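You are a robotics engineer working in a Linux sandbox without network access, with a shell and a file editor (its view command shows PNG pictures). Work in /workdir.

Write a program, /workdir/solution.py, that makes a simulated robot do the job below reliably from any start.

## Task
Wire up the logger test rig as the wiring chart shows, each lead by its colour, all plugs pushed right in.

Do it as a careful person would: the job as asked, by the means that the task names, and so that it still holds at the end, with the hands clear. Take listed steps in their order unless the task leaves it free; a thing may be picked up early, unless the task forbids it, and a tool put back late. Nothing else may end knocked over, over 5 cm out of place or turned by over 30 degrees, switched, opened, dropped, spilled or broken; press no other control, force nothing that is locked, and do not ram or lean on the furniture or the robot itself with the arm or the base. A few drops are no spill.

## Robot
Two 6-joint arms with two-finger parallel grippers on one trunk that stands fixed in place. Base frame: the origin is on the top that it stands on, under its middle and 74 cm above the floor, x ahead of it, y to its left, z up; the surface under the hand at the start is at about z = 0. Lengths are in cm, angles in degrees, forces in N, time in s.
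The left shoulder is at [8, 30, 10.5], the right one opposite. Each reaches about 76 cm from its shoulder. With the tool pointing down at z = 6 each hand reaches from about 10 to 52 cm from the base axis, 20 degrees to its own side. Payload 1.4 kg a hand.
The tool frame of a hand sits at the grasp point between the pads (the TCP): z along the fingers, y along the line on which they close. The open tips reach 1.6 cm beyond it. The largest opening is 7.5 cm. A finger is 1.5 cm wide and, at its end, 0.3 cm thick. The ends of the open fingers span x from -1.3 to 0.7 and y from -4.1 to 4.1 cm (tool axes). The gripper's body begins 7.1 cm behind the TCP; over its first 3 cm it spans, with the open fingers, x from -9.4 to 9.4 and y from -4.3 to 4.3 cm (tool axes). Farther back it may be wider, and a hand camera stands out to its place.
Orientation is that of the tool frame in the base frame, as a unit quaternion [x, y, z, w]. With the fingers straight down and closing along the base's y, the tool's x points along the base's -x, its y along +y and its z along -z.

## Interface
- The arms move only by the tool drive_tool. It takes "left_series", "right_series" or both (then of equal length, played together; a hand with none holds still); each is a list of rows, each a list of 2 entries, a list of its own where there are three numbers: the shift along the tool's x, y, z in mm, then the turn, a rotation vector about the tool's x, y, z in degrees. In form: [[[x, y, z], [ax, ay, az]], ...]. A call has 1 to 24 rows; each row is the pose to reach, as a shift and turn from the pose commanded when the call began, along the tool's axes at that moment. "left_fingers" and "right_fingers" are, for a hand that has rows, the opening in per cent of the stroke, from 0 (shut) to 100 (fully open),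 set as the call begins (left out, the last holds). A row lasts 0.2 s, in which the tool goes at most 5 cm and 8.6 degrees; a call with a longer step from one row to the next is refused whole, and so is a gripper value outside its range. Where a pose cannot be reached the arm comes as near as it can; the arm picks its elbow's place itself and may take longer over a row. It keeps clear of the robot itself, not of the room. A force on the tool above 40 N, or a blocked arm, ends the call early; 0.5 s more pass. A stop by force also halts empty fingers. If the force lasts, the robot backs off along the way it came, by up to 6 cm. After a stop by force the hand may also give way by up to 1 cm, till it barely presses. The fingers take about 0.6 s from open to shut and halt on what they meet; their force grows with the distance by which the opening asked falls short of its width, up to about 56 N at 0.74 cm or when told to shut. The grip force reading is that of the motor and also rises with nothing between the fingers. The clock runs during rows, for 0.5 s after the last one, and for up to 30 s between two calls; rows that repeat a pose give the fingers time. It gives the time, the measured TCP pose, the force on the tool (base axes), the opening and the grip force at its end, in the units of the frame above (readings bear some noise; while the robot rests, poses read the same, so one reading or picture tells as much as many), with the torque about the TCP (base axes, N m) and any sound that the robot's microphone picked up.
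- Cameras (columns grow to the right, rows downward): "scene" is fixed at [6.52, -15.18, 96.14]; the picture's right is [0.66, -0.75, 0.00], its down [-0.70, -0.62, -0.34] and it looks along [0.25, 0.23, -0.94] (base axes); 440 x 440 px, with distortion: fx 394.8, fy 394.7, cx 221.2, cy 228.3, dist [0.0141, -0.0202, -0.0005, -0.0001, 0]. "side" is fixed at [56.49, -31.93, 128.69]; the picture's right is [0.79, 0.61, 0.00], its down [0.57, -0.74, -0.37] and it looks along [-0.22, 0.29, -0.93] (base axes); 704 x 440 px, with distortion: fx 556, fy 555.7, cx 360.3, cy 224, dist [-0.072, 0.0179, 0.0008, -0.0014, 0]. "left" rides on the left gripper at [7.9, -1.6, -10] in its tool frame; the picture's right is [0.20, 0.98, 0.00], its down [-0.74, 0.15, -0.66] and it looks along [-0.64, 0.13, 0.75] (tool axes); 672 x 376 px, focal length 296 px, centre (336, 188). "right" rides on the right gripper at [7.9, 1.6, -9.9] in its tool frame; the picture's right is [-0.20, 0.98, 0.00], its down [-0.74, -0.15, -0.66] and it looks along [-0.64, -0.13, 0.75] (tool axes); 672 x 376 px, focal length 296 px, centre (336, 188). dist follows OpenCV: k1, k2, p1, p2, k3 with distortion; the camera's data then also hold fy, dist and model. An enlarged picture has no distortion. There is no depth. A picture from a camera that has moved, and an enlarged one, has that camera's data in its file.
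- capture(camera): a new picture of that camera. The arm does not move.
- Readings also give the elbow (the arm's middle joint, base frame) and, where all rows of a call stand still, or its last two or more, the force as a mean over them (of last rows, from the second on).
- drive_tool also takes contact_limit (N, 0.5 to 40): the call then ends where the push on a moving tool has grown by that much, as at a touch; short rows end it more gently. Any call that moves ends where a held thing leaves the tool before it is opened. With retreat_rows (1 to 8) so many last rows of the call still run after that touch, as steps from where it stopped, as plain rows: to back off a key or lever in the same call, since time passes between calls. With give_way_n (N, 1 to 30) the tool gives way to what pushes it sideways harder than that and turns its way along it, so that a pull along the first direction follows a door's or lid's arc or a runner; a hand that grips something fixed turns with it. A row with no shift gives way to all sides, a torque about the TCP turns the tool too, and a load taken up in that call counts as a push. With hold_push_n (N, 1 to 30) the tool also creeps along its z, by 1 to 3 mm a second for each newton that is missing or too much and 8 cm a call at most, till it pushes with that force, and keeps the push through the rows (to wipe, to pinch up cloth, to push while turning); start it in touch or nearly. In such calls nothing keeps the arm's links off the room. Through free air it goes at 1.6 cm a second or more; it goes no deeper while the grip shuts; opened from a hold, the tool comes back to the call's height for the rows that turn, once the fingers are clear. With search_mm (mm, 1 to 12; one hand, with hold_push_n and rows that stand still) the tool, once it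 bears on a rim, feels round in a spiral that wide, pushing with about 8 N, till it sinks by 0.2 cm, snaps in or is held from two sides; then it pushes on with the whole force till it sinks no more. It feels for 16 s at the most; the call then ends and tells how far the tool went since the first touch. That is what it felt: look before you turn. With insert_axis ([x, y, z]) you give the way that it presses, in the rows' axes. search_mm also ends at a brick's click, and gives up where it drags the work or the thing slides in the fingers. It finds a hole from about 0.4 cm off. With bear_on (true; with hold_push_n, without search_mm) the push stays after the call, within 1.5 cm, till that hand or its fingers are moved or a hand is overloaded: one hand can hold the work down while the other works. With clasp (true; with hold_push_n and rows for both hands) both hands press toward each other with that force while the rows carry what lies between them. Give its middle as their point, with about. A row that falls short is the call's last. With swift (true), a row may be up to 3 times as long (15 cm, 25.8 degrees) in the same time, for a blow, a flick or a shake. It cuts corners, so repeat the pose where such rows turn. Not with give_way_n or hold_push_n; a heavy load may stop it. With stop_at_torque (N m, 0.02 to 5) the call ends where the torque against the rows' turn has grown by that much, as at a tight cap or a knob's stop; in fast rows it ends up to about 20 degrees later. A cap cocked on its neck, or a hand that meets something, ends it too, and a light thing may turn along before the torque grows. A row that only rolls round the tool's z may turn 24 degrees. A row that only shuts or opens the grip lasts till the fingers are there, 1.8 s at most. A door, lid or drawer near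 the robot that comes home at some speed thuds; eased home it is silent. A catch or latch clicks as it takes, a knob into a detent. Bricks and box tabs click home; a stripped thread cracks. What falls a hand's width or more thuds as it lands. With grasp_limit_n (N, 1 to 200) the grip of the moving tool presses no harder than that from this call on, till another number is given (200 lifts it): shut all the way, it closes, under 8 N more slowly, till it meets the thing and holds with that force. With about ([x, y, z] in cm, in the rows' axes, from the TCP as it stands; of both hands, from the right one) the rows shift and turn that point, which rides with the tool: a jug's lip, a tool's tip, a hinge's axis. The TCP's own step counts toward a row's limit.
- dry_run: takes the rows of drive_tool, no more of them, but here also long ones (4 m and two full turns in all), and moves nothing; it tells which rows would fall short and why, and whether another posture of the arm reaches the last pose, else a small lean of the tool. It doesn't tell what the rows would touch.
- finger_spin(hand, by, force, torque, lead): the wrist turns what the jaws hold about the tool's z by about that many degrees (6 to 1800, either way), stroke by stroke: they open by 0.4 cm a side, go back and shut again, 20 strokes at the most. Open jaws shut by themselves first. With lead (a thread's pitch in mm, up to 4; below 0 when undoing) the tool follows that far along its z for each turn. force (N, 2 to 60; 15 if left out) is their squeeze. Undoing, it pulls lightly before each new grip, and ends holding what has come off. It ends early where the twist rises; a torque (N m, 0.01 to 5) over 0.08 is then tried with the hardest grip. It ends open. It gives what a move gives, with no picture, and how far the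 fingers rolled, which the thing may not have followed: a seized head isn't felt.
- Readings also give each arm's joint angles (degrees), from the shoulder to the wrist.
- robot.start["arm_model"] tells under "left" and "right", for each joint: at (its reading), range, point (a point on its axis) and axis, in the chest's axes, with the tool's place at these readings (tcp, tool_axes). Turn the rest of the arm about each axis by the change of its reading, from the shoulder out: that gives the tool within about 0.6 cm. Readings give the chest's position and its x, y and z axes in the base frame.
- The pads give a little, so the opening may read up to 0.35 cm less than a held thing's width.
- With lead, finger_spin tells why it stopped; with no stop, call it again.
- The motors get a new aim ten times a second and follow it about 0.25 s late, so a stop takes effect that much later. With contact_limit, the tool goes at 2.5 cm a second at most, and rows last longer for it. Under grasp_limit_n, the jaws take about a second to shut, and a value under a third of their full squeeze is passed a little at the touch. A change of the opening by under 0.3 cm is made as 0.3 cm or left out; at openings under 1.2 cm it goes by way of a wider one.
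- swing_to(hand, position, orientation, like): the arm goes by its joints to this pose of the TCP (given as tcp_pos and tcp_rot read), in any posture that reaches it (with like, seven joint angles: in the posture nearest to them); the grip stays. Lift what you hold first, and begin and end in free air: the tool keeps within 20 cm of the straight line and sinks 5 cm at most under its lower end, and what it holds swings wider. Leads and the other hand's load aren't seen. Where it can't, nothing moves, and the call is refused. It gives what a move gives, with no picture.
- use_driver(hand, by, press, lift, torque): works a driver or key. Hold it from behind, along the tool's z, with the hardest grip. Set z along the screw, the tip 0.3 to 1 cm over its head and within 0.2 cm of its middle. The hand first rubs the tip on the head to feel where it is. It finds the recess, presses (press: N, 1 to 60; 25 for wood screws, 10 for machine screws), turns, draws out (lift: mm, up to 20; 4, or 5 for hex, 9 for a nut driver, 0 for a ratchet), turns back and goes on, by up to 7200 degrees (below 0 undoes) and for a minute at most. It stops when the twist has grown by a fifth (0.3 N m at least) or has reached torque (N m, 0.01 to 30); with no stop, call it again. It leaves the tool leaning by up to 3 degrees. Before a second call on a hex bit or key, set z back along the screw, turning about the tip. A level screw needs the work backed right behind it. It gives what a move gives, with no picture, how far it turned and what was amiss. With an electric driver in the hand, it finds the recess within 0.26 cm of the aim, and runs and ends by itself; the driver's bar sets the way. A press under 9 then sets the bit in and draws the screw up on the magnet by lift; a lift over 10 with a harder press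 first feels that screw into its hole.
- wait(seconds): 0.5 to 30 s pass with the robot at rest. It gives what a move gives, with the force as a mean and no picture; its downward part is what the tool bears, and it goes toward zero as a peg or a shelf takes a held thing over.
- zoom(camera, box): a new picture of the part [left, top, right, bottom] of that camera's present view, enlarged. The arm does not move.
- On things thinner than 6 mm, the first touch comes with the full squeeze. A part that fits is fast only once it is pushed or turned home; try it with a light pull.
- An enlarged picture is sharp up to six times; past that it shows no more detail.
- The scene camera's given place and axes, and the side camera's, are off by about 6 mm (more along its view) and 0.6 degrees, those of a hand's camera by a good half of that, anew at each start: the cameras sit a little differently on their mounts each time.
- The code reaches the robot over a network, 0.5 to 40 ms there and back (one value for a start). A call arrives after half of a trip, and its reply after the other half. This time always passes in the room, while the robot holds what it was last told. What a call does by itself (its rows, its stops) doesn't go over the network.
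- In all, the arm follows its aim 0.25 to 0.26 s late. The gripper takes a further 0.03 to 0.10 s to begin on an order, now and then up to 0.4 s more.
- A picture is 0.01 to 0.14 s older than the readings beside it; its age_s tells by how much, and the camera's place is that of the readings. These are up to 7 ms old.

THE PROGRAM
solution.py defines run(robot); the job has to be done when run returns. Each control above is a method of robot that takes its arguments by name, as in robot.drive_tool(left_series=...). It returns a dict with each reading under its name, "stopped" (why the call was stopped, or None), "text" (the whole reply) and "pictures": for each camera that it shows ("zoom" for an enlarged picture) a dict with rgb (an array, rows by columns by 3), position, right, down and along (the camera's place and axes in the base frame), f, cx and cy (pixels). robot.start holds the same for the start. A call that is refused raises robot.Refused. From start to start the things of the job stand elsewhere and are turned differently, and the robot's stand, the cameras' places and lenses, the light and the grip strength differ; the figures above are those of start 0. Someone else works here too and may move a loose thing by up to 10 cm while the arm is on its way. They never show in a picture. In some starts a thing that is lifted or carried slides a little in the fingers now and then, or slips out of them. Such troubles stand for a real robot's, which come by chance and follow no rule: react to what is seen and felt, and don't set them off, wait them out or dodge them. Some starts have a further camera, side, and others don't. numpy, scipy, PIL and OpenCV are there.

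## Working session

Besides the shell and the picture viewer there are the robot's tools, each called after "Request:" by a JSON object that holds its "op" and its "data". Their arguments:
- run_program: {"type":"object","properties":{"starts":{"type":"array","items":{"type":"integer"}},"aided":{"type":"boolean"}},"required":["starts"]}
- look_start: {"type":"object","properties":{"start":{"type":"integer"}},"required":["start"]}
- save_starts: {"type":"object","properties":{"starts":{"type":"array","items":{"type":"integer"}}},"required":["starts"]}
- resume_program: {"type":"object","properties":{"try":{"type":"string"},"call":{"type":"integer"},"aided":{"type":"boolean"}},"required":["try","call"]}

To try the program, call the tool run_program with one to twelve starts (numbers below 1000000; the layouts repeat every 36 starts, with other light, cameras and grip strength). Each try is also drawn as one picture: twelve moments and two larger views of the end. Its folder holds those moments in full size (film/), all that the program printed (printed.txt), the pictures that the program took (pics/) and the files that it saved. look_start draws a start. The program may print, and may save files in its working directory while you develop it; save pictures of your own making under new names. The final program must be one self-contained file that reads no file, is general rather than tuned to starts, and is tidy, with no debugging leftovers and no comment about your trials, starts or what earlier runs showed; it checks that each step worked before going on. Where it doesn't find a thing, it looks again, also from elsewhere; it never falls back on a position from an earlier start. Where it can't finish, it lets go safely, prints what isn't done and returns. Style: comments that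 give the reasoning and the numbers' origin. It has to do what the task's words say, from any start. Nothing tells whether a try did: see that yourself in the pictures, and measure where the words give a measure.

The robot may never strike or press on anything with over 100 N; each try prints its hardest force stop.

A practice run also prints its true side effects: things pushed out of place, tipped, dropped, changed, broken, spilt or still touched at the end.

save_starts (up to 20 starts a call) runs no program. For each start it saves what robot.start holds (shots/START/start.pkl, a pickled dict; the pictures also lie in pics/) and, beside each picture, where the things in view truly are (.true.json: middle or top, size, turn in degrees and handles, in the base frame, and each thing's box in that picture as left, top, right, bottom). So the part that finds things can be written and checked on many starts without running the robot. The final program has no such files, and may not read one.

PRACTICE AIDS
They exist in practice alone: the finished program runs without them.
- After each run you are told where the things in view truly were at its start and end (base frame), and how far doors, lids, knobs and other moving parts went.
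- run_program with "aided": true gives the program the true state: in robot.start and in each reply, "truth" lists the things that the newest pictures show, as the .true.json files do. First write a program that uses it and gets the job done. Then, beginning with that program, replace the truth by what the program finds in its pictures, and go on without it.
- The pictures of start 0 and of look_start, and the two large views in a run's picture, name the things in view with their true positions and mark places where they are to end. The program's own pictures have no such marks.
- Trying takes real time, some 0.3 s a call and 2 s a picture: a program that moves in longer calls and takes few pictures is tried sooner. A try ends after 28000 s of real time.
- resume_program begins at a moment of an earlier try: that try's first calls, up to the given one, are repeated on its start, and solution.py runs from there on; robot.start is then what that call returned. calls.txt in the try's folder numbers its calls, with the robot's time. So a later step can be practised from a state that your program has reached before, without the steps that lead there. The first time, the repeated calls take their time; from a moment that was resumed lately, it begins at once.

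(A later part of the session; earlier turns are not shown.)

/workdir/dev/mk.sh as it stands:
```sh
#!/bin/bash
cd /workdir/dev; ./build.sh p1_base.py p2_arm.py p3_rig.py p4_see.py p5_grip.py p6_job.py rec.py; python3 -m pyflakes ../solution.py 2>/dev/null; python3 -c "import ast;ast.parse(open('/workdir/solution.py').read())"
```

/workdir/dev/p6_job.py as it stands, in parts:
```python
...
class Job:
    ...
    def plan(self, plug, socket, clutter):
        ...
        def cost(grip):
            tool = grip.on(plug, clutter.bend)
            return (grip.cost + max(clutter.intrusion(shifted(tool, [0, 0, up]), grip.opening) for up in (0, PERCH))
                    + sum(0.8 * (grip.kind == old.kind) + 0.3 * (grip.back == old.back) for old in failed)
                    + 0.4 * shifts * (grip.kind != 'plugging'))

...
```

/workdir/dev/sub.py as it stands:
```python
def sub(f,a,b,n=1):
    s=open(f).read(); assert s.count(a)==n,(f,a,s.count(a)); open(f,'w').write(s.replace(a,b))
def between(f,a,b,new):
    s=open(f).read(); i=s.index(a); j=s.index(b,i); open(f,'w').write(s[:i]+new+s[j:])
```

```bash
cd /workdir/dev; cat > t_dry2.py <<'E'
import pickle,numpy as np
from scipy.optimize import minimize
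np.set_printoptions(precision=2,suppress=True,linewidth=170)
X,y=pickle.load(open('dryxy.pkl','rb')); T=np.array([x[0] for x in X]); j1=np.radians([x[1][0] for x in X])
b=np.arctan2(T[:,1,3],T[:,0,3]); print(np.c_[np.degrees(b),np.degrees(j1)][:5], np.c_[np.degrees(b),np.degrees(j1)][-5:])
j1=np.abs(j1)*0+np.where(np.arange(700)<350,-j1,j1)
def gap(p,k):
    g=[]
    for s in p[1:].reshape(k,6):
        c=T[:,:3,:3]@s[:3]+T[:,:3,3]-np.c_[s[4]*np.cos(j1)+s[5],s[4]*np.sin(j1),0*j1]
        g.append(np.hypot(np.hypot(c[:,0],c[:,1]),np.maximum(c[:,2]-p[0],0))-s[3])
    return np.min(g,0)
for sg in (1,-1):
  j1=j1*sg
  for init in ([11,7.9,-2,-10,8,2,0,0,0,-8,10,2,0],):
    k=len(init)//6; p0=np.array(init,float)
    r=minimize(lambda p:np.logaddexp(0,gap(p,k)*np.where(y,1,-1)/0.3).sum()+0.02*((p-p0)**2).sum(),p0,method='BFGS')
    g=gap(r.x,k); print(r.x[0],r.x[1:].reshape(k,6),'wrong',((g<0)!=y).sum(),'worst missed',np.sort(g[y])[-6:],'free within 1',((g<1)&~y).sum())
E
python3 t_dry2.py
```

```text
[[-27.75  25.65]
 [ 28.11 -27.9 ]
 [ 36.51  -8.63]
 [-38.99  47.13]
 [ 34.49 -57.29]] [[ 35.07  20.55]
 [ -1.9  -28.43]
 [-35.43 -51.92]
 [ -8.48   3.07]
 [  1.52  -8.77]]
10.940237003555447 [[  8.9   -2.14 -11.88   8.86  -0.14  -1.7 ]
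 [ -7.1   -0.14  -4.83  12.29   1.63   2.18]] wrong 28 worst missed [1.19 1.53 2.   2.01 2.94 3.26] free within 1 79
10.689847221004365 [[  9.14  -2.22 -11.83   9.11   0.5   -2.66]
 [ -7.22  -0.08  -4.89  13.14  -0.06   2.94]] wrong 27 worst missed [1.21 1.5  1.92 1.93 3.12 3.39] free within 1 74
```

```bash
cd /workdir/dev; python3 - <<'E'
from sub import *
sub('p6_job.py','''+ sum(0.8 * (grip.kind == old.kind) + 0.3 * (grip.back == old.back) for old in failed)''','''+ sum(0.6 * (grip.kind == old.kind) + 0.3 * (grip.back == old.back) + 0.2 * (grip.roll == old.roll)
                          for old in failed)''')
E
./mk.sh; cat > sm.sh <<'E'
#!/bin/bash
# sm.sh RUN: short summary of each start
for d in ../runs/$1_start*; do echo "== $(basename $d) $(tail -1 $d/printed.txt | cut -c1-150)"; 
awk '/ plan /{ if ($(NF-1)>2.0 || $0 !~ /plugging/) print; next } / TROUBLE | aside /{print; next} / round /{if ($3!=14) print; next} / lag /{ if ($3>1.5) print; next } / tap /{ t++; if (t>1) extra++; next } / closed /{t=0} / push .*snap/{s++} / push .*stopped/{print} / push \(9, 18/{print} / inspect /{ if ($6>0.55 && $5<1.22) print} END {print "extra taps", extra+0, "snaps", s}' $d/notes.txt | sed -e 's/  */ /g; s/\[ /[/g; s/ \]/]/g' | cut -c1-110 | head -${2:-25}; done
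E
```

```text
(no output)
```

Request:
{"op": "run_program", "data": {"starts": [7,8,9,10,11,12,13,14,15], "aided": true}}

```text
start 7: the program ran to its end; ended at 1077 s after 1085 calls; force stops 0; side effects: none; picture: runs/025_start7/film.png
truly, at the start (base frame, cm): red patch lead middle [22.3, 29.3, 0.3]; red patch plug middle [32.6, 28.2, 0.6], turned -104.0 degrees; red patch plug middle [31.6, 24.5, 0.6], turned -107.0 degrees; black patch lead middle [30.2, 11.2, 0.3]; black patch plug middle [40.8, 11.4, 0.6], turned -99.0 degrees; black patch plug middle [40.0, 7.4, 0.6], turned -104.0 degrees; blue patch lead middle [20.2, 34.3, 0.4]; blue patch plug middle [30.5, 36.2, 0.6], turned -89.0 degrees; blue patch plug middle [30.6, 32.3, 0.6], turned -94.0 degrees; yellow patch lead middle [29.4, 15.2, 0.3]; yellow patch plug middle [38.7, 19.6, 0.6], turned -77.0 degrees; yellow patch plug middle [40.1, 15.8, 0.6], turned -81.0 degrees; green patch lead middle [21.7, -8.6, 0.3]; green patch plug middle [32.1, -7.1, 0.6], turned -93.0 degrees; green patch plug middle [31.9, -11.1, 0.6], turned -93.0 degrees; orange patch lead middle [30.5, 0.4, 0.3]
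truly, at the end (base frame, cm): red patch lead middle [36.0, 31.4, 2.4]; red patch plug middle [44.7, 40.7, 4.6], turned -89.0 degrees; red patch plug middle [44.9, 22.3, 4.6], turned -90.0 degrees; black patch lead middle [37.1, 25.4, 3.5]; black patch plug middle [45.0, 18.9, 4.6], turned -89.0 degrees; black patch plug middle [44.8, 37.3, 4.6], turned -89.0 degrees; blue patch lead middle [36.7, 23.5, 3.1]; blue patch plug middle [45.0, 15.5, 4.6], turned -90.0 degrees; blue patch plug middle [44.8, 31.5, 4.6], turned -89.0 degrees; yellow patch lead middle [35.9, 20.8, 3.1]; yellow patch plug middle [44.9, 28.1, 4.6], turned -89.0 degrees; yellow patch plug middle [45.1, 12.1, 4.6], turned -90.0 degrees; green patch lead middle [35.9, 0.3, 3.0]; green patch plug middle [45.1, 8.7, 4.6], turned -89.0 degrees; green patch plug middle [45.3, -7.3, 4.6], turned -89.0 degrees; orange patch lead middle [35.3, 0.7, 2.4]
All 14 plugs are right in.

start 8: the program ran to its end; ended at 828 s after 836 calls; force stops 0; side effects: none; picture: runs/025_start8/film.png
truly, at the start (base frame, cm): red patch lead middle [22.7, 29.7, 0.3]; red patch plug middle [33.1, 28.6, 0.6], turned -107.0 degrees; red patch plug middle [31.9, 24.8, 0.6], turned -107.0 degrees; black patch lead middle [19.0, 10.1, 0.3]; black patch plug middle [29.3, 12.3, 0.6], turned -89.0 degrees; black patch plug middle [29.3, 8.3, 0.6], turned -89.0 degrees; blue patch lead middle [25.9, 42.8, 0.3]; blue patch plug middle [36.0, 39.8, 0.6], turned -118.0 degrees; blue patch plug middle [34.1, 36.2, 0.6], turned -118.0 degrees; yellow patch lead middle [24.3, 17.6, 0.3]; yellow patch plug middle [34.6, 19.6, 0.6], turned -90.0 degrees; yellow patch plug middle [34.6, 15.6, 0.6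], turned -90.0 degrees; green patch lead middle [26.7, -24.4, 0.3]; green patch plug middle [35.9, -19.5, 0.6], turned -72.0 degrees; green patch plug middle [37.2, -23.3, 0.6], turned -72.0 degrees; orange patch lead middle [25.2, 3.8, 0.3]
truly, at the end (base frame, cm): red patch lead middle [30.7, 26.8, 2.5]; red patch plug middle [39.4, 36.8, 4.6], turned -89.0 degrees; red patch plug middle [39.6, 18.4, 4.6], turned -90.0 degrees; black patch lead middle [30.6, 24.9, 2.5]; black patch plug middle [39.4, 33.4, 4.6], turned -90.0 degrees; black patch plug middle [39.6, 15.0, 4.6], turned -90.0 degrees; blue patch lead middle [31.4, 19.5, 3.2]; blue patch plug middle [39.6, 11.6, 4.6], turned -90.0 degrees; blue patch plug middle [39.5, 27.6, 4.6], turned -89.0 degrees; yellow patch lead middle [30.4, 16.0, 2.3]; yellow patch plug middle [39.5, 24.2, 4.6], turned -89.0 degrees; yellow patch plug middle [39.7, 8.2, 4.6], turned -90.0 degrees; green patch lead middle [31.6, -3.3, 3.4]; green patch plug middle [39.8, -11.2, 4.6], turned -90.0 degrees; green patch plug middle [39.7, 4.8, 4.6], turned -89.0 degrees; orange patch lead middle [29.9, -3.1, 2.5]
All 14 plugs are right in.

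start 9: the program ran to its end; ended at 924 s after 882 calls; force stops 0; side effects: none; picture: runs/025_start9/film.png
truly, at the start (base frame, cm): red patch lead middle [27.0, 12.2, 0.3]; red patch plug middle [37.1, 15.0, 0.6], turned -86.0 degrees; red patch plug middle [37.4, 11.0, 0.6], turned -86.0 degrees; black patch lead middle [28.3, -3.5, 0.3]; black patch plug middle [38.8, -3.6, 0.6], turned -102.0 degrees; black patch plug middle [38.0, -7.5, 0.6], turned -102.0 degrees; blue patch lead middle [30.2, 20.3, 0.3]; blue patch plug middle [38.5, 26.7, 0.6], turned -64.0 degrees; blue patch plug middle [40.3, 23.1, 0.6], turned -64.0 degrees; yellow patch lead middle [30.3, 3.6, 0.3]; yellow patch plug middle [40.7, 4.3, 0.6], turned -97.0 degrees; yellow patch plug middle [40.2, 0.3, 0.6], turned -97.0 degrees; green patch lead middle [29.9, -36.4, 0.3]; green patch plug middle [39.8, -32.8, 0.6], turned -81.0 degrees; green patch plug middle [40.4, -36.8, 0.6], turned -81.0 degrees; orange patch lead middle [30.3, -15.0, 0.3]
truly, at the end (base frame, cm): red patch lead middle [35.9, 12.4, 2.5]; red patch plug middle [44.8, 22.2, 4.6], turned -90.0 degrees; red patch plug middle [44.5, 3.8, 4.6], turned -91.0 degrees; black patch lead middle [35.7, 10.4, 2.5]; black patch plug middle [44.7, 18.8, 4.6], turned -91.0 degrees; black patch plug middle [44.5, 0.4, 4.6], turned -91.0 degrees; blue patch lead middle [36.4, 5.1, 3.3]; blue patch plug middle [44.4, -3.0, 4.6], turned -91.0 degrees; blue patch plug middle [44.7, 13.0, 4.6], turned -90.0 degrees; yellow patch lead middle [35.3, 1.7, 2.3]; yellow patch plug middle [44.6, 9.6, 4.6], turned -91.0 degrees; yellow patch plug middle [44.4, -6.4, 4.6], turned -91.0 degrees; green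 patch lead middle [36.1, -17.6, 3.4]; green patch plug middle [44.1, -25.8, 4.6], turned -91.0 degrees; green patch plug middle [44.4, -9.8, 4.6], turned -91.0 degrees; orange patch lead middle [34.4, -17.8, 2.3]
All 14 plugs are right in.

start 10: the program ran to its end; ended at 918 s after 918 calls; force stops 0; side effects: none; picture: runs/025_start10/film.png
truly, at the start (base frame, cm): red patch lead middle [27.0, 22.2, 0.3]; red patch plug middle [37.4, 23.2, 0.6], turned -95.0 degrees; red patch plug middle [37.0, 19.2, 0.6], turned -95.0 degrees; black patch lead middle [25.1, 3.7, 0.3]; black patch plug middle [34.8, 7.8, 0.6], turned -78.0 degrees; black patch plug middle [35.6, 3.9, 0.6], turned -78.0 degrees; blue patch lead middle [28.4, 34.9, 0.3]; blue patch plug middle [38.6, 37.3, 0.6], turned -88.0 degrees; blue patch plug middle [38.8, 33.3, 0.6], turned -88.0 degrees; yellow patch lead middle [28.9, 13.4, 0.3]; yellow patch plug middle [39.1, 15.4, 0.6], turned -90.0 degrees; yellow patch plug middle [39.1, 11.4, 0.6], turned -90.0 degrees; green patch lead middle [27.1, -17.7, 0.3]; green patch plug middle [37.6, -19.2, 0.6], turned -109.0 degrees; green patch plug middle [36.2, -23.0, 0.6], turned -109.0 degrees; orange patch lead middle [24.8, -1.2, 0.6]
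truly, at the end (base frame, cm): red patch lead middle [35.0, 18.3, 2.5]; red patch plug middle [44.2, 27.2, 4.6], turned -92.0 degrees; red patch plug middle [43.5, 8.8, 4.6], turned -93.0 degrees; black patch lead middle [34.8, 13.9, 2.8]; black patch plug middle [44.1, 23.8, 4.6], turned -92.0 degrees; black patch plug middle [43.4, 5.4, 4.6], turned -92.0 degrees; blue patch lead middle [35.4, 10.4, 3.4]; blue patch plug middle [43.2, 2.0, 4.6], turned -92.0 degrees; blue patch plug middle [43.9, 18.0, 4.6], turned -92.0 degrees; yellow patch lead middle [35.0, 8.3, 2.6]; yellow patch plug middle [43.7, 14.6, 4.6], turned -92.0 degrees; yellow patch plug middle [43.1, -1.4, 4.6], turned -93.0 degrees; green patch lead middle [33.4, -13.5, 2.7]; green patch plug middle [43.0, -4.8, 4.6], turned -92.0 degrees; green patch plug middle [42.4, -20.8, 4.6], turned -92.0 degrees; orange patch lead middle [33.3, -12.3, 3.5]
All 14 plugs are right in.

start 11: the program ran to its end; ended at 828 s after 834 calls; force stops 0; side effects: none; picture: runs/025_start11/film.png
truly, at the start (base frame, cm): red patch lead middle [29.3, 13.9, 0.3]; red patch plug middle [39.1, 17.8, 0.6], turned -79.0 degrees; red patch plug middle [39.8, 13.8, 0.6], turned -79.0 degrees; black patch lead middle [24.1, 1.5, 0.3]; black patch plug middle [34.4, 0.7, 0.6], turned -100.0 degrees; black patch plug middle [33.7, -2.8, 0.6], turned -109.0 degrees; blue patch lead middle [25.4, 22.0, 0.3]; blue patch plug middle [35.1, 26.1, 0.6], turned -78.0 degrees; blue patch plug middle [35.9, 22.1, 0.6], turned -78.0 degrees; yellow patch lead middle [21.9, 8.6, 0.3]; yellow patch plug middle [33.3, 8.9, 0.6], turned -93.0 degrees; yellow patch plug middle [30.6, 6.0, 0.6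], turned -87.0 degrees; green patch lead middle [27.4, -32.3, 0.3]; green patch plug middle [36.6, -27.2, 0.6], turned -73.0 degrees; green patch plug middle [37.8, -31.1, 0.6], turned -73.0 degrees; orange patch lead middle [28.9, -8.6, 0.4]
truly, at the end (base frame, cm): red patch lead middle [36.3, 18.2, 3.5]; red patch plug middle [44.7, 29.6, 4.6], turned -90.0 degrees; red patch plug middle [44.5, 11.2, 4.6], turned -90.0 degrees; black patch lead middle [35.7, 16.0, 4.1]; black patch plug middle [44.5, 7.8, 4.6], turned -91.0 degrees; black patch plug middle [44.7, 26.2, 4.6], turned -90.0 degrees; blue patch lead middle [35.4, 13.7, 3.3]; blue patch plug middle [44.6, 20.4, 4.6], turned -90.0 degrees; blue patch plug middle [44.5, 4.4, 4.6], turned -91.0 degrees; yellow patch lead middle [35.7, 7.7, 2.6]; yellow patch plug middle [44.6, 17.0, 4.6], turned -90.0 degrees; yellow patch plug middle [44.4, 1.0, 4.6], turned -91.0 degrees; green patch lead middle [36.2, -10.3, 3.4]; green patch plug middle [44.2, -18.4, 4.6], turned -91.0 degrees; green patch plug middle [44.4, -2.4, 4.6], turned -90.0 degrees; orange patch lead middle [34.5, -10.5, 2.4]
All 14 plugs are right in.

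start 12: the program ran to its end; ended at 879 s after 865 calls; force stops 0; side effects: none; picture: runs/025_start12/film.png
truly, at the start (base frame, cm): red patch lead middle [23.9, 32.5, 0.4]; red patch plug middle [34.4, 33.8, 0.6], turned -92.0 degrees; red patch plug middle [33.9, 29.8, 0.6], turned -95.0 degrees; black patch lead middle [29.0, 14.0, 0.3]; black patch plug middle [39.4, 15.7, 0.6], turned -92.0 degrees; black patch plug middle [39.3, 11.7, 0.6], turned -92.0 degrees; blue patch lead middle [27.2, 44.7, 0.3]; blue patch plug middle [37.5, 46.9, 0.6], turned -89.0 degrees; blue patch plug middle [37.5, 42.9, 0.6], turned -89.0 degrees; yellow patch lead middle [27.3, 26.3, 0.4]; yellow patch plug middle [37.3, 24.1, 0.6], turned -112.0 degrees; yellow patch plug middle [36.2, 20.2, 0.6], turned -113.0 degrees; green patch lead middle [23.6, -10.2, 0.3]; green patch plug middle [33.9, -7.8, 0.6], turned -88.0 degrees; green patch plug middle [34.0, -11.8, 0.6], turned -88.0 degrees; orange patch lead middle [28.9, 6.6, 0.3]
truly, at the end (base frame, cm): red patch lead middle [33.9, 31.0, 3.0]; red patch plug middle [42.8, 40.8, 4.6], turned -89.0 degrees; red patch plug middle [42.9, 22.4, 4.6], turned -90.0 degrees; black patch lead middle [35.2, 27.8, 2.9]; black patch plug middle [42.9, 19.0, 4.6], turned -90.0 degrees; black patch plug middle [42.8, 37.4, 4.6], turned -89.0 degrees; blue patch lead middle [34.5, 23.7, 3.7]; blue patch plug middle [42.9, 15.6, 4.6], turned -90.0 degrees; blue patch plug middle [42.8, 31.6, 4.6], turned -89.0 degrees; yellow patch lead middle [34.6, 21.9, 2.8]; yellow patch plug middle [42.8, 28.2, 4.6], turned -89.0 degrees; yellow patch plug middle [42.9, 12.3, 4.6], turned -91.0 degrees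; green patch lead middle [34.9, 0.7, 2.9]; green patch plug middle [43.1, -7.2, 4.6], turned -90.0 degrees; green patch plug middle [42.9, 8.8, 4.6], turned -90.0 degrees; orange patch lead middle [33.3, 2.0, 2.6]
All 14 plugs are right in.

start 13: the program ran to its end; ended at 807 s after 822 calls; force stops 0; side effects: none; picture: runs/025_start13/film.png
truly, at the start (base frame, cm): red patch lead middle [24.4, 30.9, 0.3]; red patch plug middle [34.8, 29.2, 0.6], turned -110.0 degrees; red patch plug middle [33.4, 25.4, 0.6], turned -110.0 degrees; black patch lead middle [27.1, 7.0, 0.3]; black patch plug middle [36.4, 11.9, 0.6], turned -74.0 degrees; black patch plug middle [37.5, 8.0, 0.6], turned -74.0 degrees; blue patch lead middle [33.5, 43.4, 0.3]; blue patch plug middle [44.1, 43.0, 0.6], turned -103.0 degrees; blue patch plug middle [43.1, 39.1, 0.6], turned -103.0 degrees; yellow patch lead middle [25.9, 16.8, 0.3]; yellow patch plug middle [35.8, 20.3, 0.6], turned -81.0 degrees; yellow patch plug middle [36.4, 16.4, 0.6], turned -81.0 degrees; green patch lead middle [24.3, -18.3, 0.3]; green patch plug middle [34.5, -15.7, 0.6], turned -87.0 degrees; green patch plug middle [34.7, -19.7, 0.6], turned -87.0 degrees; orange patch lead middle [23.6, -0.4, 0.3]
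truly, at the end (base frame, cm): red patch lead middle [34.2, 23.4, 2.8]; red patch plug middle [42.7, 33.0, 4.6], turned -87.0 degrees; red patch plug middle [43.6, 14.6, 4.6], turned -88.0 degrees; black patch lead middle [35.6, 20.0, 3.2]; black patch plug middle [43.8, 11.2, 4.6], turned -87.0 degrees; black patch plug middle [42.9, 29.5, 4.6], turned -87.0 degrees; blue patch lead middle [35.3, 15.5, 3.5]; blue patch plug middle [43.9, 7.8, 4.6], turned -87.0 degrees; blue patch plug middle [43.2, 23.8, 4.6], turned -87.0 degrees; yellow patch lead middle [34.5, 11.9, 2.4]; yellow patch plug middle [43.3, 20.4, 4.6], turned -87.0 degrees; yellow patch plug middle [44.1, 4.4, 4.6], turned -87.0 degrees; green patch lead middle [35.5, -8.6, 2.7]; green patch plug middle [44.3, 1.0, 4.6], turned -87.0 degrees; green patch plug middle [45.1, -15.0, 4.6], turned -87.0 degrees; orange patch lead middle [34.8, -7.6, 2.7]
All 14 plugs are right in.

start 14: the program ran to its end; ended at 899 s after 871 calls; force stops 0; side effects: none; picture: runs/025_start14/film.png
truly, at the start (base frame, cm): red patch lead middle [28.5, 12.6, 0.3]; red patch plug middle [38.9, 14.2, 0.6], turned -93.0 degrees; red patch plug middle [38.7, 10.2, 0.6], turned -93.0 degrees; black patch lead middle [27.1, -2.3, 0.4]; black patch plug middle [38.2, -3.3, 0.6], turned -99.0 degrees; black patch plug middle [35.7, -6.9, 0.6], turned -101.0 degrees; blue patch lead middle [28.5, 23.5, 0.3]; blue patch plug middle [38.9, 25.3, 0.6], turned -92.0 degrees; blue patch plug middle [38.8, 21.3, 0.6], turned -92.0 degrees; yellow patch lead middle [26.2, 1.5, 0.3]; yellow patch plug middle [36.2, 5.3, 0.6], turned -80.0 degrees; yellow patch plug middle [36.6, 1.4, 0.6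], turned -81.0 degrees; green patch lead middle [18.7, -28.8, 0.3]; green patch plug middle [29.1, -27.3, 0.6], turned -93.0 degrees; green patch plug middle [28.9, -31.3, 0.6], turned -93.0 degrees; orange patch lead middle [26.1, -12.7, 0.3]
truly, at the end (base frame, cm): red patch lead middle [36.3, 16.2, 2.4]; red patch plug middle [45.6, 25.1, 4.6], turned -92.0 degrees; red patch plug middle [44.8, 6.7, 4.6], turned -93.0 degrees; black patch lead middle [37.7, 12.8, 3.0]; black patch plug middle [44.7, 3.4, 4.6], turned -93.0 degrees; black patch plug middle [45.5, 21.7, 4.6], turned -92.0 degrees; blue patch lead middle [35.9, 9.3, 3.4]; blue patch plug middle [44.5, 0.0, 4.6], turned -93.0 degrees; blue patch plug middle [45.2, 15.9, 4.6], turned -92.0 degrees; yellow patch lead middle [35.4, 5.0, 2.6]; yellow patch plug middle [45.1, 12.5, 4.6], turned -92.0 degrees; yellow patch plug middle [44.4, -3.4, 4.6], turned -93.0 degrees; green patch lead middle [35.9, -14.4, 3.5]; green patch plug middle [43.5, -22.8, 4.6], turned -93.0 degrees; green patch plug middle [44.2, -6.9, 4.6], turned -92.0 degrees; orange patch lead middle [34.0, -14.1, 2.5]
All 14 plugs are right in.

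start 15: the program ran to its end; ended at 827 s after 831 calls; force stops 0; side effects: none; picture: runs/025_start15/film.png
truly, at the start (base frame, cm): red patch lead middle [22.4, 13.8, 0.3]; red patch plug middle [31.9, 18.4, 0.6], turned -75.0 degrees; red patch plug middle [32.9, 14.5, 0.6], turned -75.0 degrees; black patch lead middle [28.8, 0.0, 0.3]; black patch plug middle [39.1, 2.0, 0.6], turned -90.0 degrees; black patch plug middle [39.1, -2.0, 0.6], turned -90.0 degrees; blue patch lead middle [23.4, 24.6, 0.3]; blue patch plug middle [32.8, 29.2, 0.6], turned -75.0 degrees; blue patch plug middle [33.9, 25.4, 0.6], turned -75.0 degrees; yellow patch lead middle [29.0, 7.3, 0.3]; yellow patch plug middle [38.9, 10.7, 0.6], turned -82.0 degrees; yellow patch plug middle [39.5, 6.7, 0.6], turned -82.0 degrees; green patch lead middle [25.8, -26.5, 0.3]; green patch plug middle [36.3, -26.2, 0.6], turned -101.0 degrees; green patch plug middle [35.6, -30.2, 0.6], turned -101.0 degrees; orange patch lead middle [24.3, -7.0, 0.3]
truly, at the end (base frame, cm): red patch lead middle [34.3, 18.6, 2.6]; red patch plug middle [42.9, 28.1, 4.6], turned -88.0 degrees; red patch plug middle [43.5, 9.7, 4.6], turned -88.0 degrees; black patch lead middle [34.3, 15.4, 2.5]; black patch plug middle [43.0, 24.7, 4.6], turned -88.0 degrees; black patch plug middle [43.6, 6.3, 4.6], turned -88.0 degrees; blue patch lead middle [34.6, 11.2, 3.3]; blue patch plug middle [43.7, 2.9, 4.6], turned -88.0 degrees; blue patch plug middle [43.2, 18.9, 4.6], turned -88.0 degrees; yellow patch lead middle [34.3, 7.2, 2.5]; yellow patch plug middle [43.3, 15.5, 4.6], turned -88.0 degrees; yellow patch plug middle [43.8, -0.5, 4.6], turned -88.0 degrees; green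 patch lead middle [36.0, -12.1, 3.2]; green patch plug middle [44.4, -19.9, 4.6], turned -89.0 degrees; green patch plug middle [43.9, -3.9, 4.6], turned -88.0 degrees; orange patch lead middle [34.4, -10.8, 2.8]
All 14 plugs are right in.
```

```bash
cd /workdir/dev; ./sm.sh 025 30; df -h /workdir | tail -1; du -sh ../runs
```

```text
== 025_start10 All 14 plugs are right in.
614 push (9, 18, 21, 21, 17, 8) [1.09 0.14 0.15] 
621 inspect LOGGER SCL 0.77 0.93 1.00
651 plan LOGGER PWR left body [20. 1.2 0. 14. 2.6] -2 cost 1.66 1.97
659 aside [-4.58 20.59 0.6] 0.00 1.06
785 inspect SENSOR SDA 1.16 0.87 1.00
796 push (9, 18, 21, 21, 17, 8) [1.8 0.11 0.2] 
extra taps 3 snaps 14
== 025_start11 All 14 plugs are right in.
257 plan RECEIVER TX right plugging [35. 1.8 0. 16. 2.05] 0 cost 2.04 2.41
extra taps 0 snaps 14
== 025_start12 All 14 plugs are right in.
96 plan LOGGER PWR left plugging [35. 1.8 0. -16. 2.05] 0 cost 2.24 2.59
197 plan LOGGER GND left cable [20. 6.2 0. 0. 2.05] 0 cost 1.80 3.56
205 aside [-7.76 5.01 0.6] -2.23 0.85
334 plan LOGGER SCL left cable [20. 6.2 0. 24. 1.4] 0 cost 3.00 6.27
343 aside [-4.51 2.56 0.6] 0.00 0.42
extra taps 0 snaps 14
== 025_start13 All 14 plugs are right in.
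extra taps 0 snaps 14
== 025_start14 All 14 plugs are right in.
371 inspect SENSOR SCL 1.18 0.88 1.00
379 push (9, 18, 21, 21, 17, 8) [1.53 0.37 0.13] 
extra taps 1 snaps 14
== 025_start15 All 14 plugs are right in.
extra taps 0 snaps 14
== 025_start7 All 14 plugs are right in.
373 plan LOGGER SCL left body [0. 1.2 -20. 28. 3.28] 4 cost 3.14 5.69
388 aside [-6.76 3.46 0.6] -30.94 0.48
691 plan LOGGER TX left plugging [35. 1.8 0. -16. 2.05] 0 cost 2.10 2.91
764 plan RECEIVER RX left cable [35. 4. 0. 12. 1.4] 0 cost 1.85 2.61
775 aside [-16.36 -20.15 0.6] 0.00 0.23
805 TROUBLE green the plug was not where it had been seen
826 TROUBLE green the plug was not where it had been seen
847 TROUBLE green the plug was not where it had been seen
880 TROUBLE green the plug was not where it had been seen
913 TROUBLE green the plug was not where it had been seen
extra taps 1 snaps 14
== 025_start8 All 14 plugs are right in.
extra taps 0 snaps 14
== 025_start9 All 14 plugs are right in.
262 inspect LOGGER GND 1.03 0.72 0.95
270 push (9, 18, 21, 21, 17, 8) [1.21 -0.09 0.02] 
276 inspect LOGGER GND 1.03 0.73 0.96
285 push (9, 18, 21, 21, 17, 8) [1.2 -0.09 0.1] 
291 inspect LOGGER GND 1.10 0.74 0.96
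302 push (9, 18, 21, 21, 17, 8) [1.26 -0.1 0.1] 
extra taps 0 snaps 14
/dev/vda        252G  9.0G   73G  12% /
7.4G	../runs
```

Request:
{"op": "run_program", "data": {"starts": [16,18,19,20,21,22,23,24,25], "aided": true}}

```text
start 16: the program ran to its end; ended at 815 s after 833 calls; force stops 0; side effects: none; picture: runs/026_start16/film.png
truly, at the start (base frame, cm): red patch lead middle [21.9, 16.6, 0.3]; red patch plug middle [32.0, 19.2, 0.6], turned -87.0 degrees; red patch plug middle [32.2, 15.2, 0.6], turned -87.0 degrees; black patch lead middle [22.2, -1.8, 0.3]; black patch plug middle [32.4, 0.7, 0.6], turned -87.0 degrees; black patch plug middle [32.6, -3.3, 0.6], turned -87.0 degrees; blue patch lead middle [23.5, 28.2, 0.3]; blue patch plug middle [34.0, 29.5, 0.6], turned -94.0 degrees; blue patch plug middle [33.6, 25.5, 0.6], turned -94.0 degrees; yellow patch lead middle [20.3, 5.8, 0.3]; yellow patch plug middle [29.8, 10.3, 0.6], turned -76.0 degrees; yellow patch plug middle [30.8, 6.4, 0.6], turned -76.0 degrees; green patch lead middle [21.0, -27.7, 0.3]; green patch plug middle [30.7, -23.6, 0.6], turned -78.0 degrees; green patch plug middle [31.5, -27.5, 0.6], turned -78.0 degrees; orange patch lead middle [18.5, -10.3, 0.3]
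truly, at the end (base frame, cm): red patch lead middle [28.5, 17.1, 3.0]; red patch plug middle [37.3, 27.2, 4.6], turned -89.0 degrees; red patch plug middle [37.4, 8.8, 4.6], turned -90.0 degrees; black patch lead middle [28.8, 15.8, 3.2]; black patch plug middle [37.3, 23.8, 4.6], turned -90.0 degrees; black patch plug middle [37.5, 5.4, 4.6], turned -90.0 degrees; blue patch lead middle [29.5, 10.4, 2.9]; blue patch plug middle [37.5, 2.0, 4.6], turned -90.0 degrees; blue patch plug middle [37.4, 18.0, 4.6], turned -89.0 degrees; yellow patch lead middle [28.3, 6.9, 3.6]; yellow patch plug middle [37.4, 14.6, 4.6], turned -89.0 degrees; yellow patch plug middle [37.5, -1.4, 4.6], turned -90.0 degrees; green patch lead middle [29.7, -13.3, 3.6]; green patch plug middle [37.6, -20.8, 4.6], turned -90.0 degrees; green patch plug middle [37.5, -4.8, 4.6], turned -89.0 degrees; orange patch lead middle [27.9, -11.6, 2.4]
All 14 plugs are right in.

start 18: the program ran to its end; ended at 920 s after 892 calls; force stops 0; side effects: none; picture: runs/026_start18/film.png
truly, at the start (base frame, cm): red patch lead middle [20.3, 20.5, 0.3]; red patch plug middle [30.7, 19.1, 0.6], turned -109.0 degrees; red patch plug middle [29.4, 15.3, 0.6], turned -109.0 degrees; black patch lead middle [20.3, -1.4, 0.3]; black patch plug middle [30.3, 1.9, 0.6], turned -82.0 degrees; black patch plug middle [30.8, -2.0, 0.6], turned -82.0 degrees; blue patch lead middle [23.8, 27.2, 0.3]; blue patch plug middle [34.2, 28.7, 0.6], turned -92.0 degrees; blue patch plug middle [34.0, 24.7, 0.6], turned -92.0 degrees; yellow patch lead middle [21.4, 9.2, 0.3]; yellow patch plug middle [31.7, 11.4, 0.6], turned -89.0 degrees; yellow patch plug middle [31.7, 7.4, 0.6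], turned -89.0 degrees; green patch lead middle [20.5, -21.3, 0.4]; green patch plug middle [30.5, -25.5, 0.6], turned -120.0 degrees; green patch plug middle [28.0, -28.0, 0.6], turned -118.0 degrees; orange patch lead middle [18.7, -11.6, 0.3]
truly, at the end (base frame, cm): red patch lead middle [29.3, 17.1, 2.8]; red patch plug middle [37.8, 27.5, 4.6], turned -87.0 degrees; red patch plug middle [38.5, 9.1, 4.6], turned -88.0 degrees; black patch lead middle [29.8, 14.1, 3.4]; black patch plug middle [38.6, 5.8, 4.6], turned -88.0 degrees; black patch plug middle [37.9, 24.1, 4.6], turned -87.0 degrees; blue patch lead middle [30.7, 10.4, 2.9]; blue patch plug middle [38.8, 2.4, 4.6], turned -88.0 degrees; blue patch plug middle [38.2, 18.3, 4.6], turned -88.0 degrees; yellow patch lead middle [29.3, 6.8, 2.4]; yellow patch plug middle [38.3, 14.9, 4.6], turned -88.0 degrees; yellow patch plug middle [38.9, -1.0, 4.6], turned -88.0 degrees; green patch lead middle [31.2, -12.7, 2.9]; green patch plug middle [39.6, -20.4, 4.6], turned -88.0 degrees; green patch plug middle [39.0, -4.5, 4.6], turned -87.0 degrees; orange patch lead middle [29.6, -11.5, 2.4]
All 14 plugs are right in.

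start 19: the program ran to its end; ended at 14 s after 13 calls; force stops 0; side effects: none; picture: runs/026_start19/film.png
truly, at the start (base frame, cm): red patch lead middle [19.8, 30.5, 0.3]; red patch plug middle [30.2, 29.3, 0.6], turned -108.0 degrees; red patch plug middle [29.0, 25.5, 0.6], turned -108.0 degrees; black patch lead middle [19.6, 12.6, 0.3]; black patch plug middle [30.1, 12.3, 0.6], turned -103.0 degrees; black patch plug middle [29.3, 8.4, 0.6], turned -103.0 degrees; blue patch lead middle [24.6, 43.2, 0.3]; blue patch plug middle [35.0, 41.6, 0.6], turned -110.0 degrees; blue patch plug middle [33.6, 37.9, 0.6], turned -110.0 degrees; yellow patch lead middle [21.5, 20.2, 0.3]; yellow patch plug middle [32.0, 20.9, 0.6], turned -97.0 degrees; yellow patch plug middle [31.5, 17.0, 0.6], turned -97.0 degrees; green patch lead middle [22.6, -14.2, 0.3]; green patch plug middle [33.0, -12.3, 0.6], turned -91.0 degrees; green patch plug middle [32.9, -16.3, 0.6], turned -91.0 degrees; orange patch lead middle [20.3, 0.5, 0.3]
truly, at the end (base frame, cm): red patch lead middle [19.8, 30.5, 0.3]; red patch plug middle [30.2, 29.3, 0.6], turned -108.0 degrees; red patch plug middle [29.0, 25.5, 0.6], turned -108.0 degrees; black patch lead middle [19.6, 12.6, 0.3]; black patch plug middle [30.1, 12.3, 0.6], turned -103.0 degrees; black patch plug middle [29.3, 8.4, 0.6], turned -103.0 degrees; blue patch lead middle [24.6, 43.2, 0.3]; blue patch plug middle [35.0, 41.6, 0.6], turned -110.0 degrees; blue patch plug middle [33.6, 37.9, 0.6], turned -110.0 degrees; yellow patch lead middle [21.5, 20.2, 0.3]; yellow patch plug middle [32.0, 20.9, 0.6], turned -97.0 degrees; yellow patch plug middle [31.5, 17.0, 0.6], turned -97.0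 degrees; green patch lead middle [22.6, -14.2, 0.3]; green patch plug middle [33.0, -12.3, 0.6], turned -91.0 degrees; green patch plug middle [32.9, -16.3, 0.6], turned -91.0 degrees; orange patch lead middle [20.3, 0.5, 0.3]
Stopped: a pose was out of reach.
Not done: the red plug in SUPPLY PWR, the black plug in SUPPLY GND, the blue plug in SENSOR SDA, the yellow plug in SENSOR SCL, the red plug in LOGGER PWR, the black plug in LOGGER GND, the blue plug in LOGGER SDA, the yellow plug in LOGGER SCL, the green plug in LOGGER TX, the orange plug in LOGGER RX, the white plug in LOGGER PPS, the orange plug in RECEIVER TX, the green plug in RECEIVER RX, the white plug in RECEIVER PPS.

start 20: the program ran to its end; ended at 837 s after 835 calls; force stops 0; side effects: none; picture: runs/026_start20/film.png
truly, at the start (base frame, cm): red patch lead middle [24.2, 25.7, 0.3]; red patch plug middle [34.3, 28.3, 0.6], turned -86.0 degrees; red patch plug middle [34.5, 24.3, 0.6], turned -87.0 degrees; black patch lead middle [27.2, 10.6, 0.3]; black patch plug middle [37.4, 13.1, 0.6], turned -87.0 degrees; black patch plug middle [37.6, 9.1, 0.6], turned -87.0 degrees; blue patch lead middle [27.6, 37.7, 0.3]; blue patch plug middle [37.7, 40.5, 0.6], turned -86.0 degrees; blue patch plug middle [38.0, 36.5, 0.6], turned -86.0 degrees; yellow patch lead middle [30.8, 24.4, 0.4]; yellow patch plug middle [41.2, 24.7, 0.6], turned -99.0 degrees; yellow patch plug middle [40.7, 20.8, 0.6], turned -100.0 degrees; green patch lead middle [22.6, -13.5, 0.3]; green patch plug middle [33.1, -13.7, 0.6], turned -102.0 degrees; green patch plug middle [32.2, -17.7, 0.6], turned -102.0 degrees; orange patch lead middle [27.0, -0.2, 0.3]
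truly, at the end (base frame, cm): red patch lead middle [35.9, 28.0, 2.3]; red patch plug middle [44.6, 37.4, 4.6], turned -89.0 degrees; red patch plug middle [44.8, 19.0, 4.6], turned -90.0 degrees; black patch lead middle [36.8, 24.7, 3.2]; black patch plug middle [44.9, 15.6, 4.6], turned -90.0 degrees; black patch plug middle [44.7, 34.0, 4.6], turned -89.0 degrees; blue patch lead middle [36.8, 20.0, 3.3]; blue patch plug middle [44.9, 12.2, 4.6], turned -90.0 degrees; blue patch plug middle [44.7, 28.2, 4.6], turned -89.0 degrees; yellow patch lead middle [35.6, 16.8, 2.4]; yellow patch plug middle [44.8, 24.8, 4.6], turned -89.0 degrees; yellow patch plug middle [45.0, 8.8, 4.6], turned -90.0 degrees; green patch lead middle [37.1, -2.6, 3.4]; green patch plug middle [45.2, -10.6, 4.6], turned -90.0 degrees; green patch plug middle [45.0, 5.4, 4.6], turned -89.0 degrees; orange patch lead middle [35.2, -2.6, 2.6]
All 14 plugs are right in.

start 21: the program ran to its end; ended at 950 s after 909 calls; force stops 0; side effects: none; picture: runs/026_start21/film.png
truly, at the start (base frame, cm): red patch lead middle [27.7, 27.5, 0.4]; red patch plug middle [38.0, 29.6, 0.6], turned -87.0 degrees; red patch plug middle [37.9, 25.6, 0.6], turned -90.0 degrees; black patch lead middle [28.9, 10.8, 0.3]; black patch plug middle [39.3, 12.5, 0.6], turned -92.0 degrees; black patch plug middle [39.2, 8.5, 0.6], turned -92.0 degrees; blue patch lead middle [24.5, 30.3, 0.3]; blue patch plug middle [31.6, 38.4, 0.6], turned -53.0 degrees; blue patch plug middle [32.9, 35.6, 0.6], turned -45.0 degrees; yellow patch lead middle [27.1, 21.5, 0.3]; yellow patch plug middle [37.6, 22.0, 0.6], turned -98.0 degrees; yellow patch plug middle [37.0, 18.1, 0.6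], turned -98.0 degrees; green patch lead middle [29.5, -19.2, 0.3]; green patch plug middle [39.8, -17.6, 0.6], turned -87.0 degrees; green patch plug middle [39.8, -21.6, 0.6], turned -94.0 degrees; orange patch lead middle [27.3, 1.4, 0.3]
truly, at the end (base frame, cm): red patch lead middle [34.8, 24.2, 3.9]; red patch plug middle [43.0, 34.7, 4.6], turned -90.0 degrees; red patch plug middle [43.1, 16.3, 4.6], turned -90.0 degrees; black patch lead middle [34.7, 20.1, 3.5]; black patch plug middle [43.0, 31.3, 4.6], turned -89.0 degrees; black patch plug middle [43.1, 12.9, 4.6], turned -90.0 degrees; blue patch lead middle [35.5, 18.2, 4.3]; blue patch plug middle [43.0, 25.5, 4.6], turned -90.0 degrees; blue patch plug middle [43.1, 9.5, 4.6], turned -90.0 degrees; yellow patch lead middle [33.9, 14.3, 2.3]; yellow patch plug middle [43.0, 22.1, 4.6], turned -90.0 degrees; yellow patch plug middle [43.1, 6.1, 4.6], turned -90.0 degrees; green patch lead middle [34.9, -5.3, 2.9]; green patch plug middle [43.1, -13.3, 4.6], turned -90.0 degrees; green patch plug middle [43.1, 2.7, 4.6], turned -89.0 degrees; orange patch lead middle [33.4, -4.1, 2.5]
All 14 plugs are right in.

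start 22: the program ran to its end; ended at 879 s after 880 calls; force stops 0; side effects: none; picture: runs/026_start22/film.png
truly, at the start (base frame, cm): red patch lead middle [28.7, 22.7, 0.3]; red patch plug middle [39.3, 23.6, 0.6], turned -103.0 degrees; red patch plug middle [38.4, 19.7, 0.6], turned -103.0 degrees; black patch lead middle [26.1, 5.5, 0.3]; black patch plug middle [36.4, 7.8, 0.6], turned -88.0 degrees; black patch plug middle [36.5, 3.8, 0.6], turned -88.0 degrees; blue patch lead middle [22.5, 27.5, 0.3]; blue patch plug middle [32.9, 29.4, 0.6], turned -91.0 degrees; blue patch plug middle [32.8, 25.4, 0.6], turned -91.0 degrees; yellow patch lead middle [28.4, 13.6, 0.3]; yellow patch plug middle [38.6, 16.2, 0.6], turned -87.0 degrees; yellow patch plug middle [38.8, 12.2, 0.6], turned -87.0 degrees; green patch lead middle [25.9, -22.4, 0.3]; green patch plug middle [35.3, -17.7, 0.6], turned -74.0 degrees; green patch plug middle [36.3, -21.5, 0.6], turned -74.0 degrees; orange patch lead middle [25.3, -5.0, 0.3]
truly, at the end (base frame, cm): red patch lead middle [35.1, 22.9, 4.0]; red patch plug middle [42.6, 33.6, 4.6], turned -88.0 degrees; red patch plug middle [43.4, 15.2, 4.6], turned -88.0 degrees; black patch lead middle [34.9, 20.7, 3.9]; black patch plug middle [43.5, 11.9, 4.6], turned -88.0 degrees; black patch plug middle [42.8, 30.2, 4.6], turned -88.0 degrees; blue patch lead middle [34.1, 15.5, 2.3]; blue patch plug middle [43.0, 24.4, 4.6], turned -88.0 degrees; blue patch plug middle [43.6, 8.4, 4.6], turned -88.0 degrees; yellow patch lead middle [34.4, 13.8, 2.4]; yellow patch plug middle [43.1, 21.0, 4.6], turned -88.0 degrees; yellow patch plug middle [43.7, 5.1, 4.6], turned -88.0 degrees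; green patch lead middle [35.8, -6.7, 3.7]; green patch plug middle [44.5, -14.3, 4.6], turned -88.0 degrees; green patch plug middle [43.9, 1.6, 4.6], turned -87.0 degrees; orange patch lead middle [34.3, -6.5, 2.5]
All 14 plugs are right in.

start 23: the program ran to its end; ended at 874 s after 860 calls; force stops 0; side effects: none; picture: runs/026_start23/film.png
truly, at the start (base frame, cm): red patch lead middle [28.3, 33.6, 0.3]; red patch plug middle [38.7, 34.5, 0.6], turned -96.0 degrees; red patch plug middle [38.3, 30.5, 0.6], turned -96.0 degrees; black patch lead middle [28.5, 14.7, 0.4]; black patch plug middle [39.2, 16.1, 0.6], turned -88.0 degrees; black patch plug middle [38.4, 12.7, 0.6], turned -90.0 degrees; blue patch lead middle [34.3, 41.9, 0.3]; blue patch plug middle [43.9, 46.3, 0.6], turned -77.0 degrees; blue patch plug middle [44.8, 42.4, 0.6], turned -77.0 degrees; yellow patch lead middle [28.7, 17.8, 0.3]; yellow patch plug middle [36.4, 24.9, 0.6], turned -60.0 degrees; yellow patch plug middle [38.5, 21.5, 0.6], turned -56.0 degrees; green patch lead middle [28.7, -13.9, 0.3]; green patch plug middle [38.3, -9.5, 0.6], turned -77.0 degrees; green patch plug middle [39.3, -13.4, 0.6], turned -77.0 degrees; orange patch lead middle [28.6, 7.5, 0.3]
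truly, at the end (base frame, cm): red patch lead middle [34.0, 27.0, 2.5]; red patch plug middle [43.0, 36.2, 4.6], turned -90.0 degrees; red patch plug middle [42.8, 17.8, 4.6], turned -91.0 degrees; black patch lead middle [37.8, 24.9, 3.7]; black patch plug middle [42.8, 14.4, 4.6], turned 89.0 degrees; black patch plug middle [42.9, 32.7, 4.6], turned 90.0 degrees; blue patch lead middle [34.6, 19.1, 3.3]; blue patch plug middle [42.8, 11.0, 4.6], turned -90.0 degrees; blue patch plug middle [42.9, 27.0, 4.6], turned -90.0 degrees; yellow patch lead middle [33.6, 15.6, 2.4]; yellow patch plug middle [42.9, 23.6, 4.6], turned -90.0 degrees; yellow patch plug middle [42.8, 7.6, 4.6], turned -91.0 degrees; green patch lead middle [33.6, -4.8, 2.6]; green patch plug middle [42.7, 4.1, 4.6], turned -90.0 degrees; green patch plug middle [42.6, -11.8, 4.6], turned -90.0 degrees; orange patch lead middle [33.6, -2.5, 2.7]
All 14 plugs are right in.

start 24: the program ran to its end; ended at 1578 s after 1388 calls; force stops 0; side effects: none; picture: runs/026_start24/film.png
truly, at the start (base frame, cm): red patch lead middle [18.8, 15.2, 0.3]; red patch plug middle [28.7, 18.6, 0.6], turned -82.0 degrees; red patch plug middle [29.2, 14.6, 0.6], turned -82.0 degrees; black patch lead middle [25.3, -2.8, 0.3]; black patch plug middle [35.1, 0.8, 0.6], turned -81.0 degrees; black patch plug middle [35.8, -3.1, 0.6], turned -81.0 degrees; blue patch lead middle [20.2, 31.4, 0.3]; blue patch plug middle [30.7, 30.7, 0.6], turned -105.0 degrees; blue patch plug middle [29.7, 26.8, 0.6], turned -105.0 degrees; yellow patch lead middle [25.0, 7.4, 0.3]; yellow patch plug middle [35.3, 9.2, 0.6], turned -91.0 degrees; yellow patch plug middle [35.2, 5.2, 0.6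], turned -91.0 degrees; green patch lead middle [24.5, -27.0, 0.3]; green patch plug middle [34.0, -22.5, 0.6], turned -76.0 degrees; green patch plug middle [35.0, -26.4, 0.6], turned -76.0 degrees; orange patch lead middle [23.8, -9.1, 0.3]
truly, at the end (base frame, cm): red patch lead middle [30.8, 16.1, 2.5]; red patch plug middle [39.6, 25.4, 4.6], turned -89.0 degrees; red patch plug middle [39.8, 7.1, 4.6], turned -90.0 degrees; black patch lead middle [30.7, 12.6, 2.6]; black patch plug middle [39.6, 22.0, 4.6], turned -89.0 degrees; black patch plug middle [39.8, 3.7, 4.6], turned -90.0 degrees; blue patch lead middle [31.6, 8.2, 3.4]; blue patch plug middle [39.9, 0.3, 4.6], turned -90.0 degrees; blue patch plug middle [39.7, 16.2, 4.6], turned -89.0 degrees; yellow patch lead middle [30.6, 4.9, 2.3]; yellow patch plug middle [39.7, 12.9, 4.6], turned -89.0 degrees; yellow patch plug middle [39.9, -3.1, 4.6], turned -90.0 degrees; green patch lead middle [35.1, -14.0, 4.5]; green patch plug middle [40.0, -6.6, 4.6], turned -87.0 degrees; green patch plug middle [40.2, -22.5, 4.6], turned -89.0 degrees; orange patch lead middle [30.0, -14.9, 2.5]
Not done: the orange plug in LOGGER RX.

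start 25: the program ran to its end; ended at 851 s after 847 calls; force stops 0; side effects: none; picture: runs/026_start25/film.png
truly, at the start (base frame, cm): red patch lead middle [27.9, 22.1, 0.3]; red patch plug middle [38.0, 25.0, 0.6], turned -85.0 degrees; red patch plug middle [38.4, 21.0, 0.6], turned -85.0 degrees; black patch lead middle [25.2, 8.7, 0.3]; black patch plug middle [35.5, 6.7, 0.6], turned -108.0 degrees; black patch plug middle [34.0, 3.0, 0.6], turned -113.0 degrees; blue patch lead middle [36.9, 31.0, 0.3]; blue patch plug middle [44.6, 38.2, 0.6], turned -58.0 degrees; blue patch plug middle [46.7, 34.8, 0.6], turned -58.0 degrees; yellow patch lead middle [25.9, 16.1, 0.3]; yellow patch plug middle [36.2, 17.5, 0.6], turned -89.0 degrees; yellow patch plug middle [36.1, 13.6, 0.6], turned -95.0 degrees; green patch lead middle [19.2, -16.8, 0.3]; green patch plug middle [29.7, -15.9, 0.6], turned -96.0 degrees; green patch plug middle [29.2, -19.9, 0.6], turned -96.0 degrees; orange patch lead middle [27.3, -3.6, 0.3]
truly, at the end (base frame, cm): red patch lead middle [35.7, 18.7, 2.7]; red patch plug middle [44.9, 27.5, 4.6], turned -91.0 degrees; red patch plug middle [44.4, 9.2, 4.6], turned -92.0 degrees; black patch lead middle [37.1, 15.2, 3.1]; black patch plug middle [44.4, 5.8, 4.6], turned -92.0 degrees; black patch plug middle [44.8, 24.1, 4.6], turned -91.0 degrees; blue patch lead middle [36.2, 10.7, 3.5]; blue patch plug middle [44.3, 2.3, 4.6], turned -91.0 degrees; blue patch plug middle [44.7, 18.3, 4.6], turned -91.0 degrees; yellow patch lead middle [35.1, 7.2, 2.4]; yellow patch plug middle [44.6, 14.9, 4.6], turned -91.0 degrees; yellow patch plug middle [44.2, -1.0, 4.6], turned -92.0 degrees; green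 patch lead middle [34.5, -13.2, 3.0]; green patch plug middle [44.1, -4.5, 4.6], turned -91.0 degrees; green patch plug middle [43.7, -20.4, 4.6], turned -91.0 degrees; orange patch lead middle [34.1, -13.7, 3.1]
All 14 plugs are right in.
```

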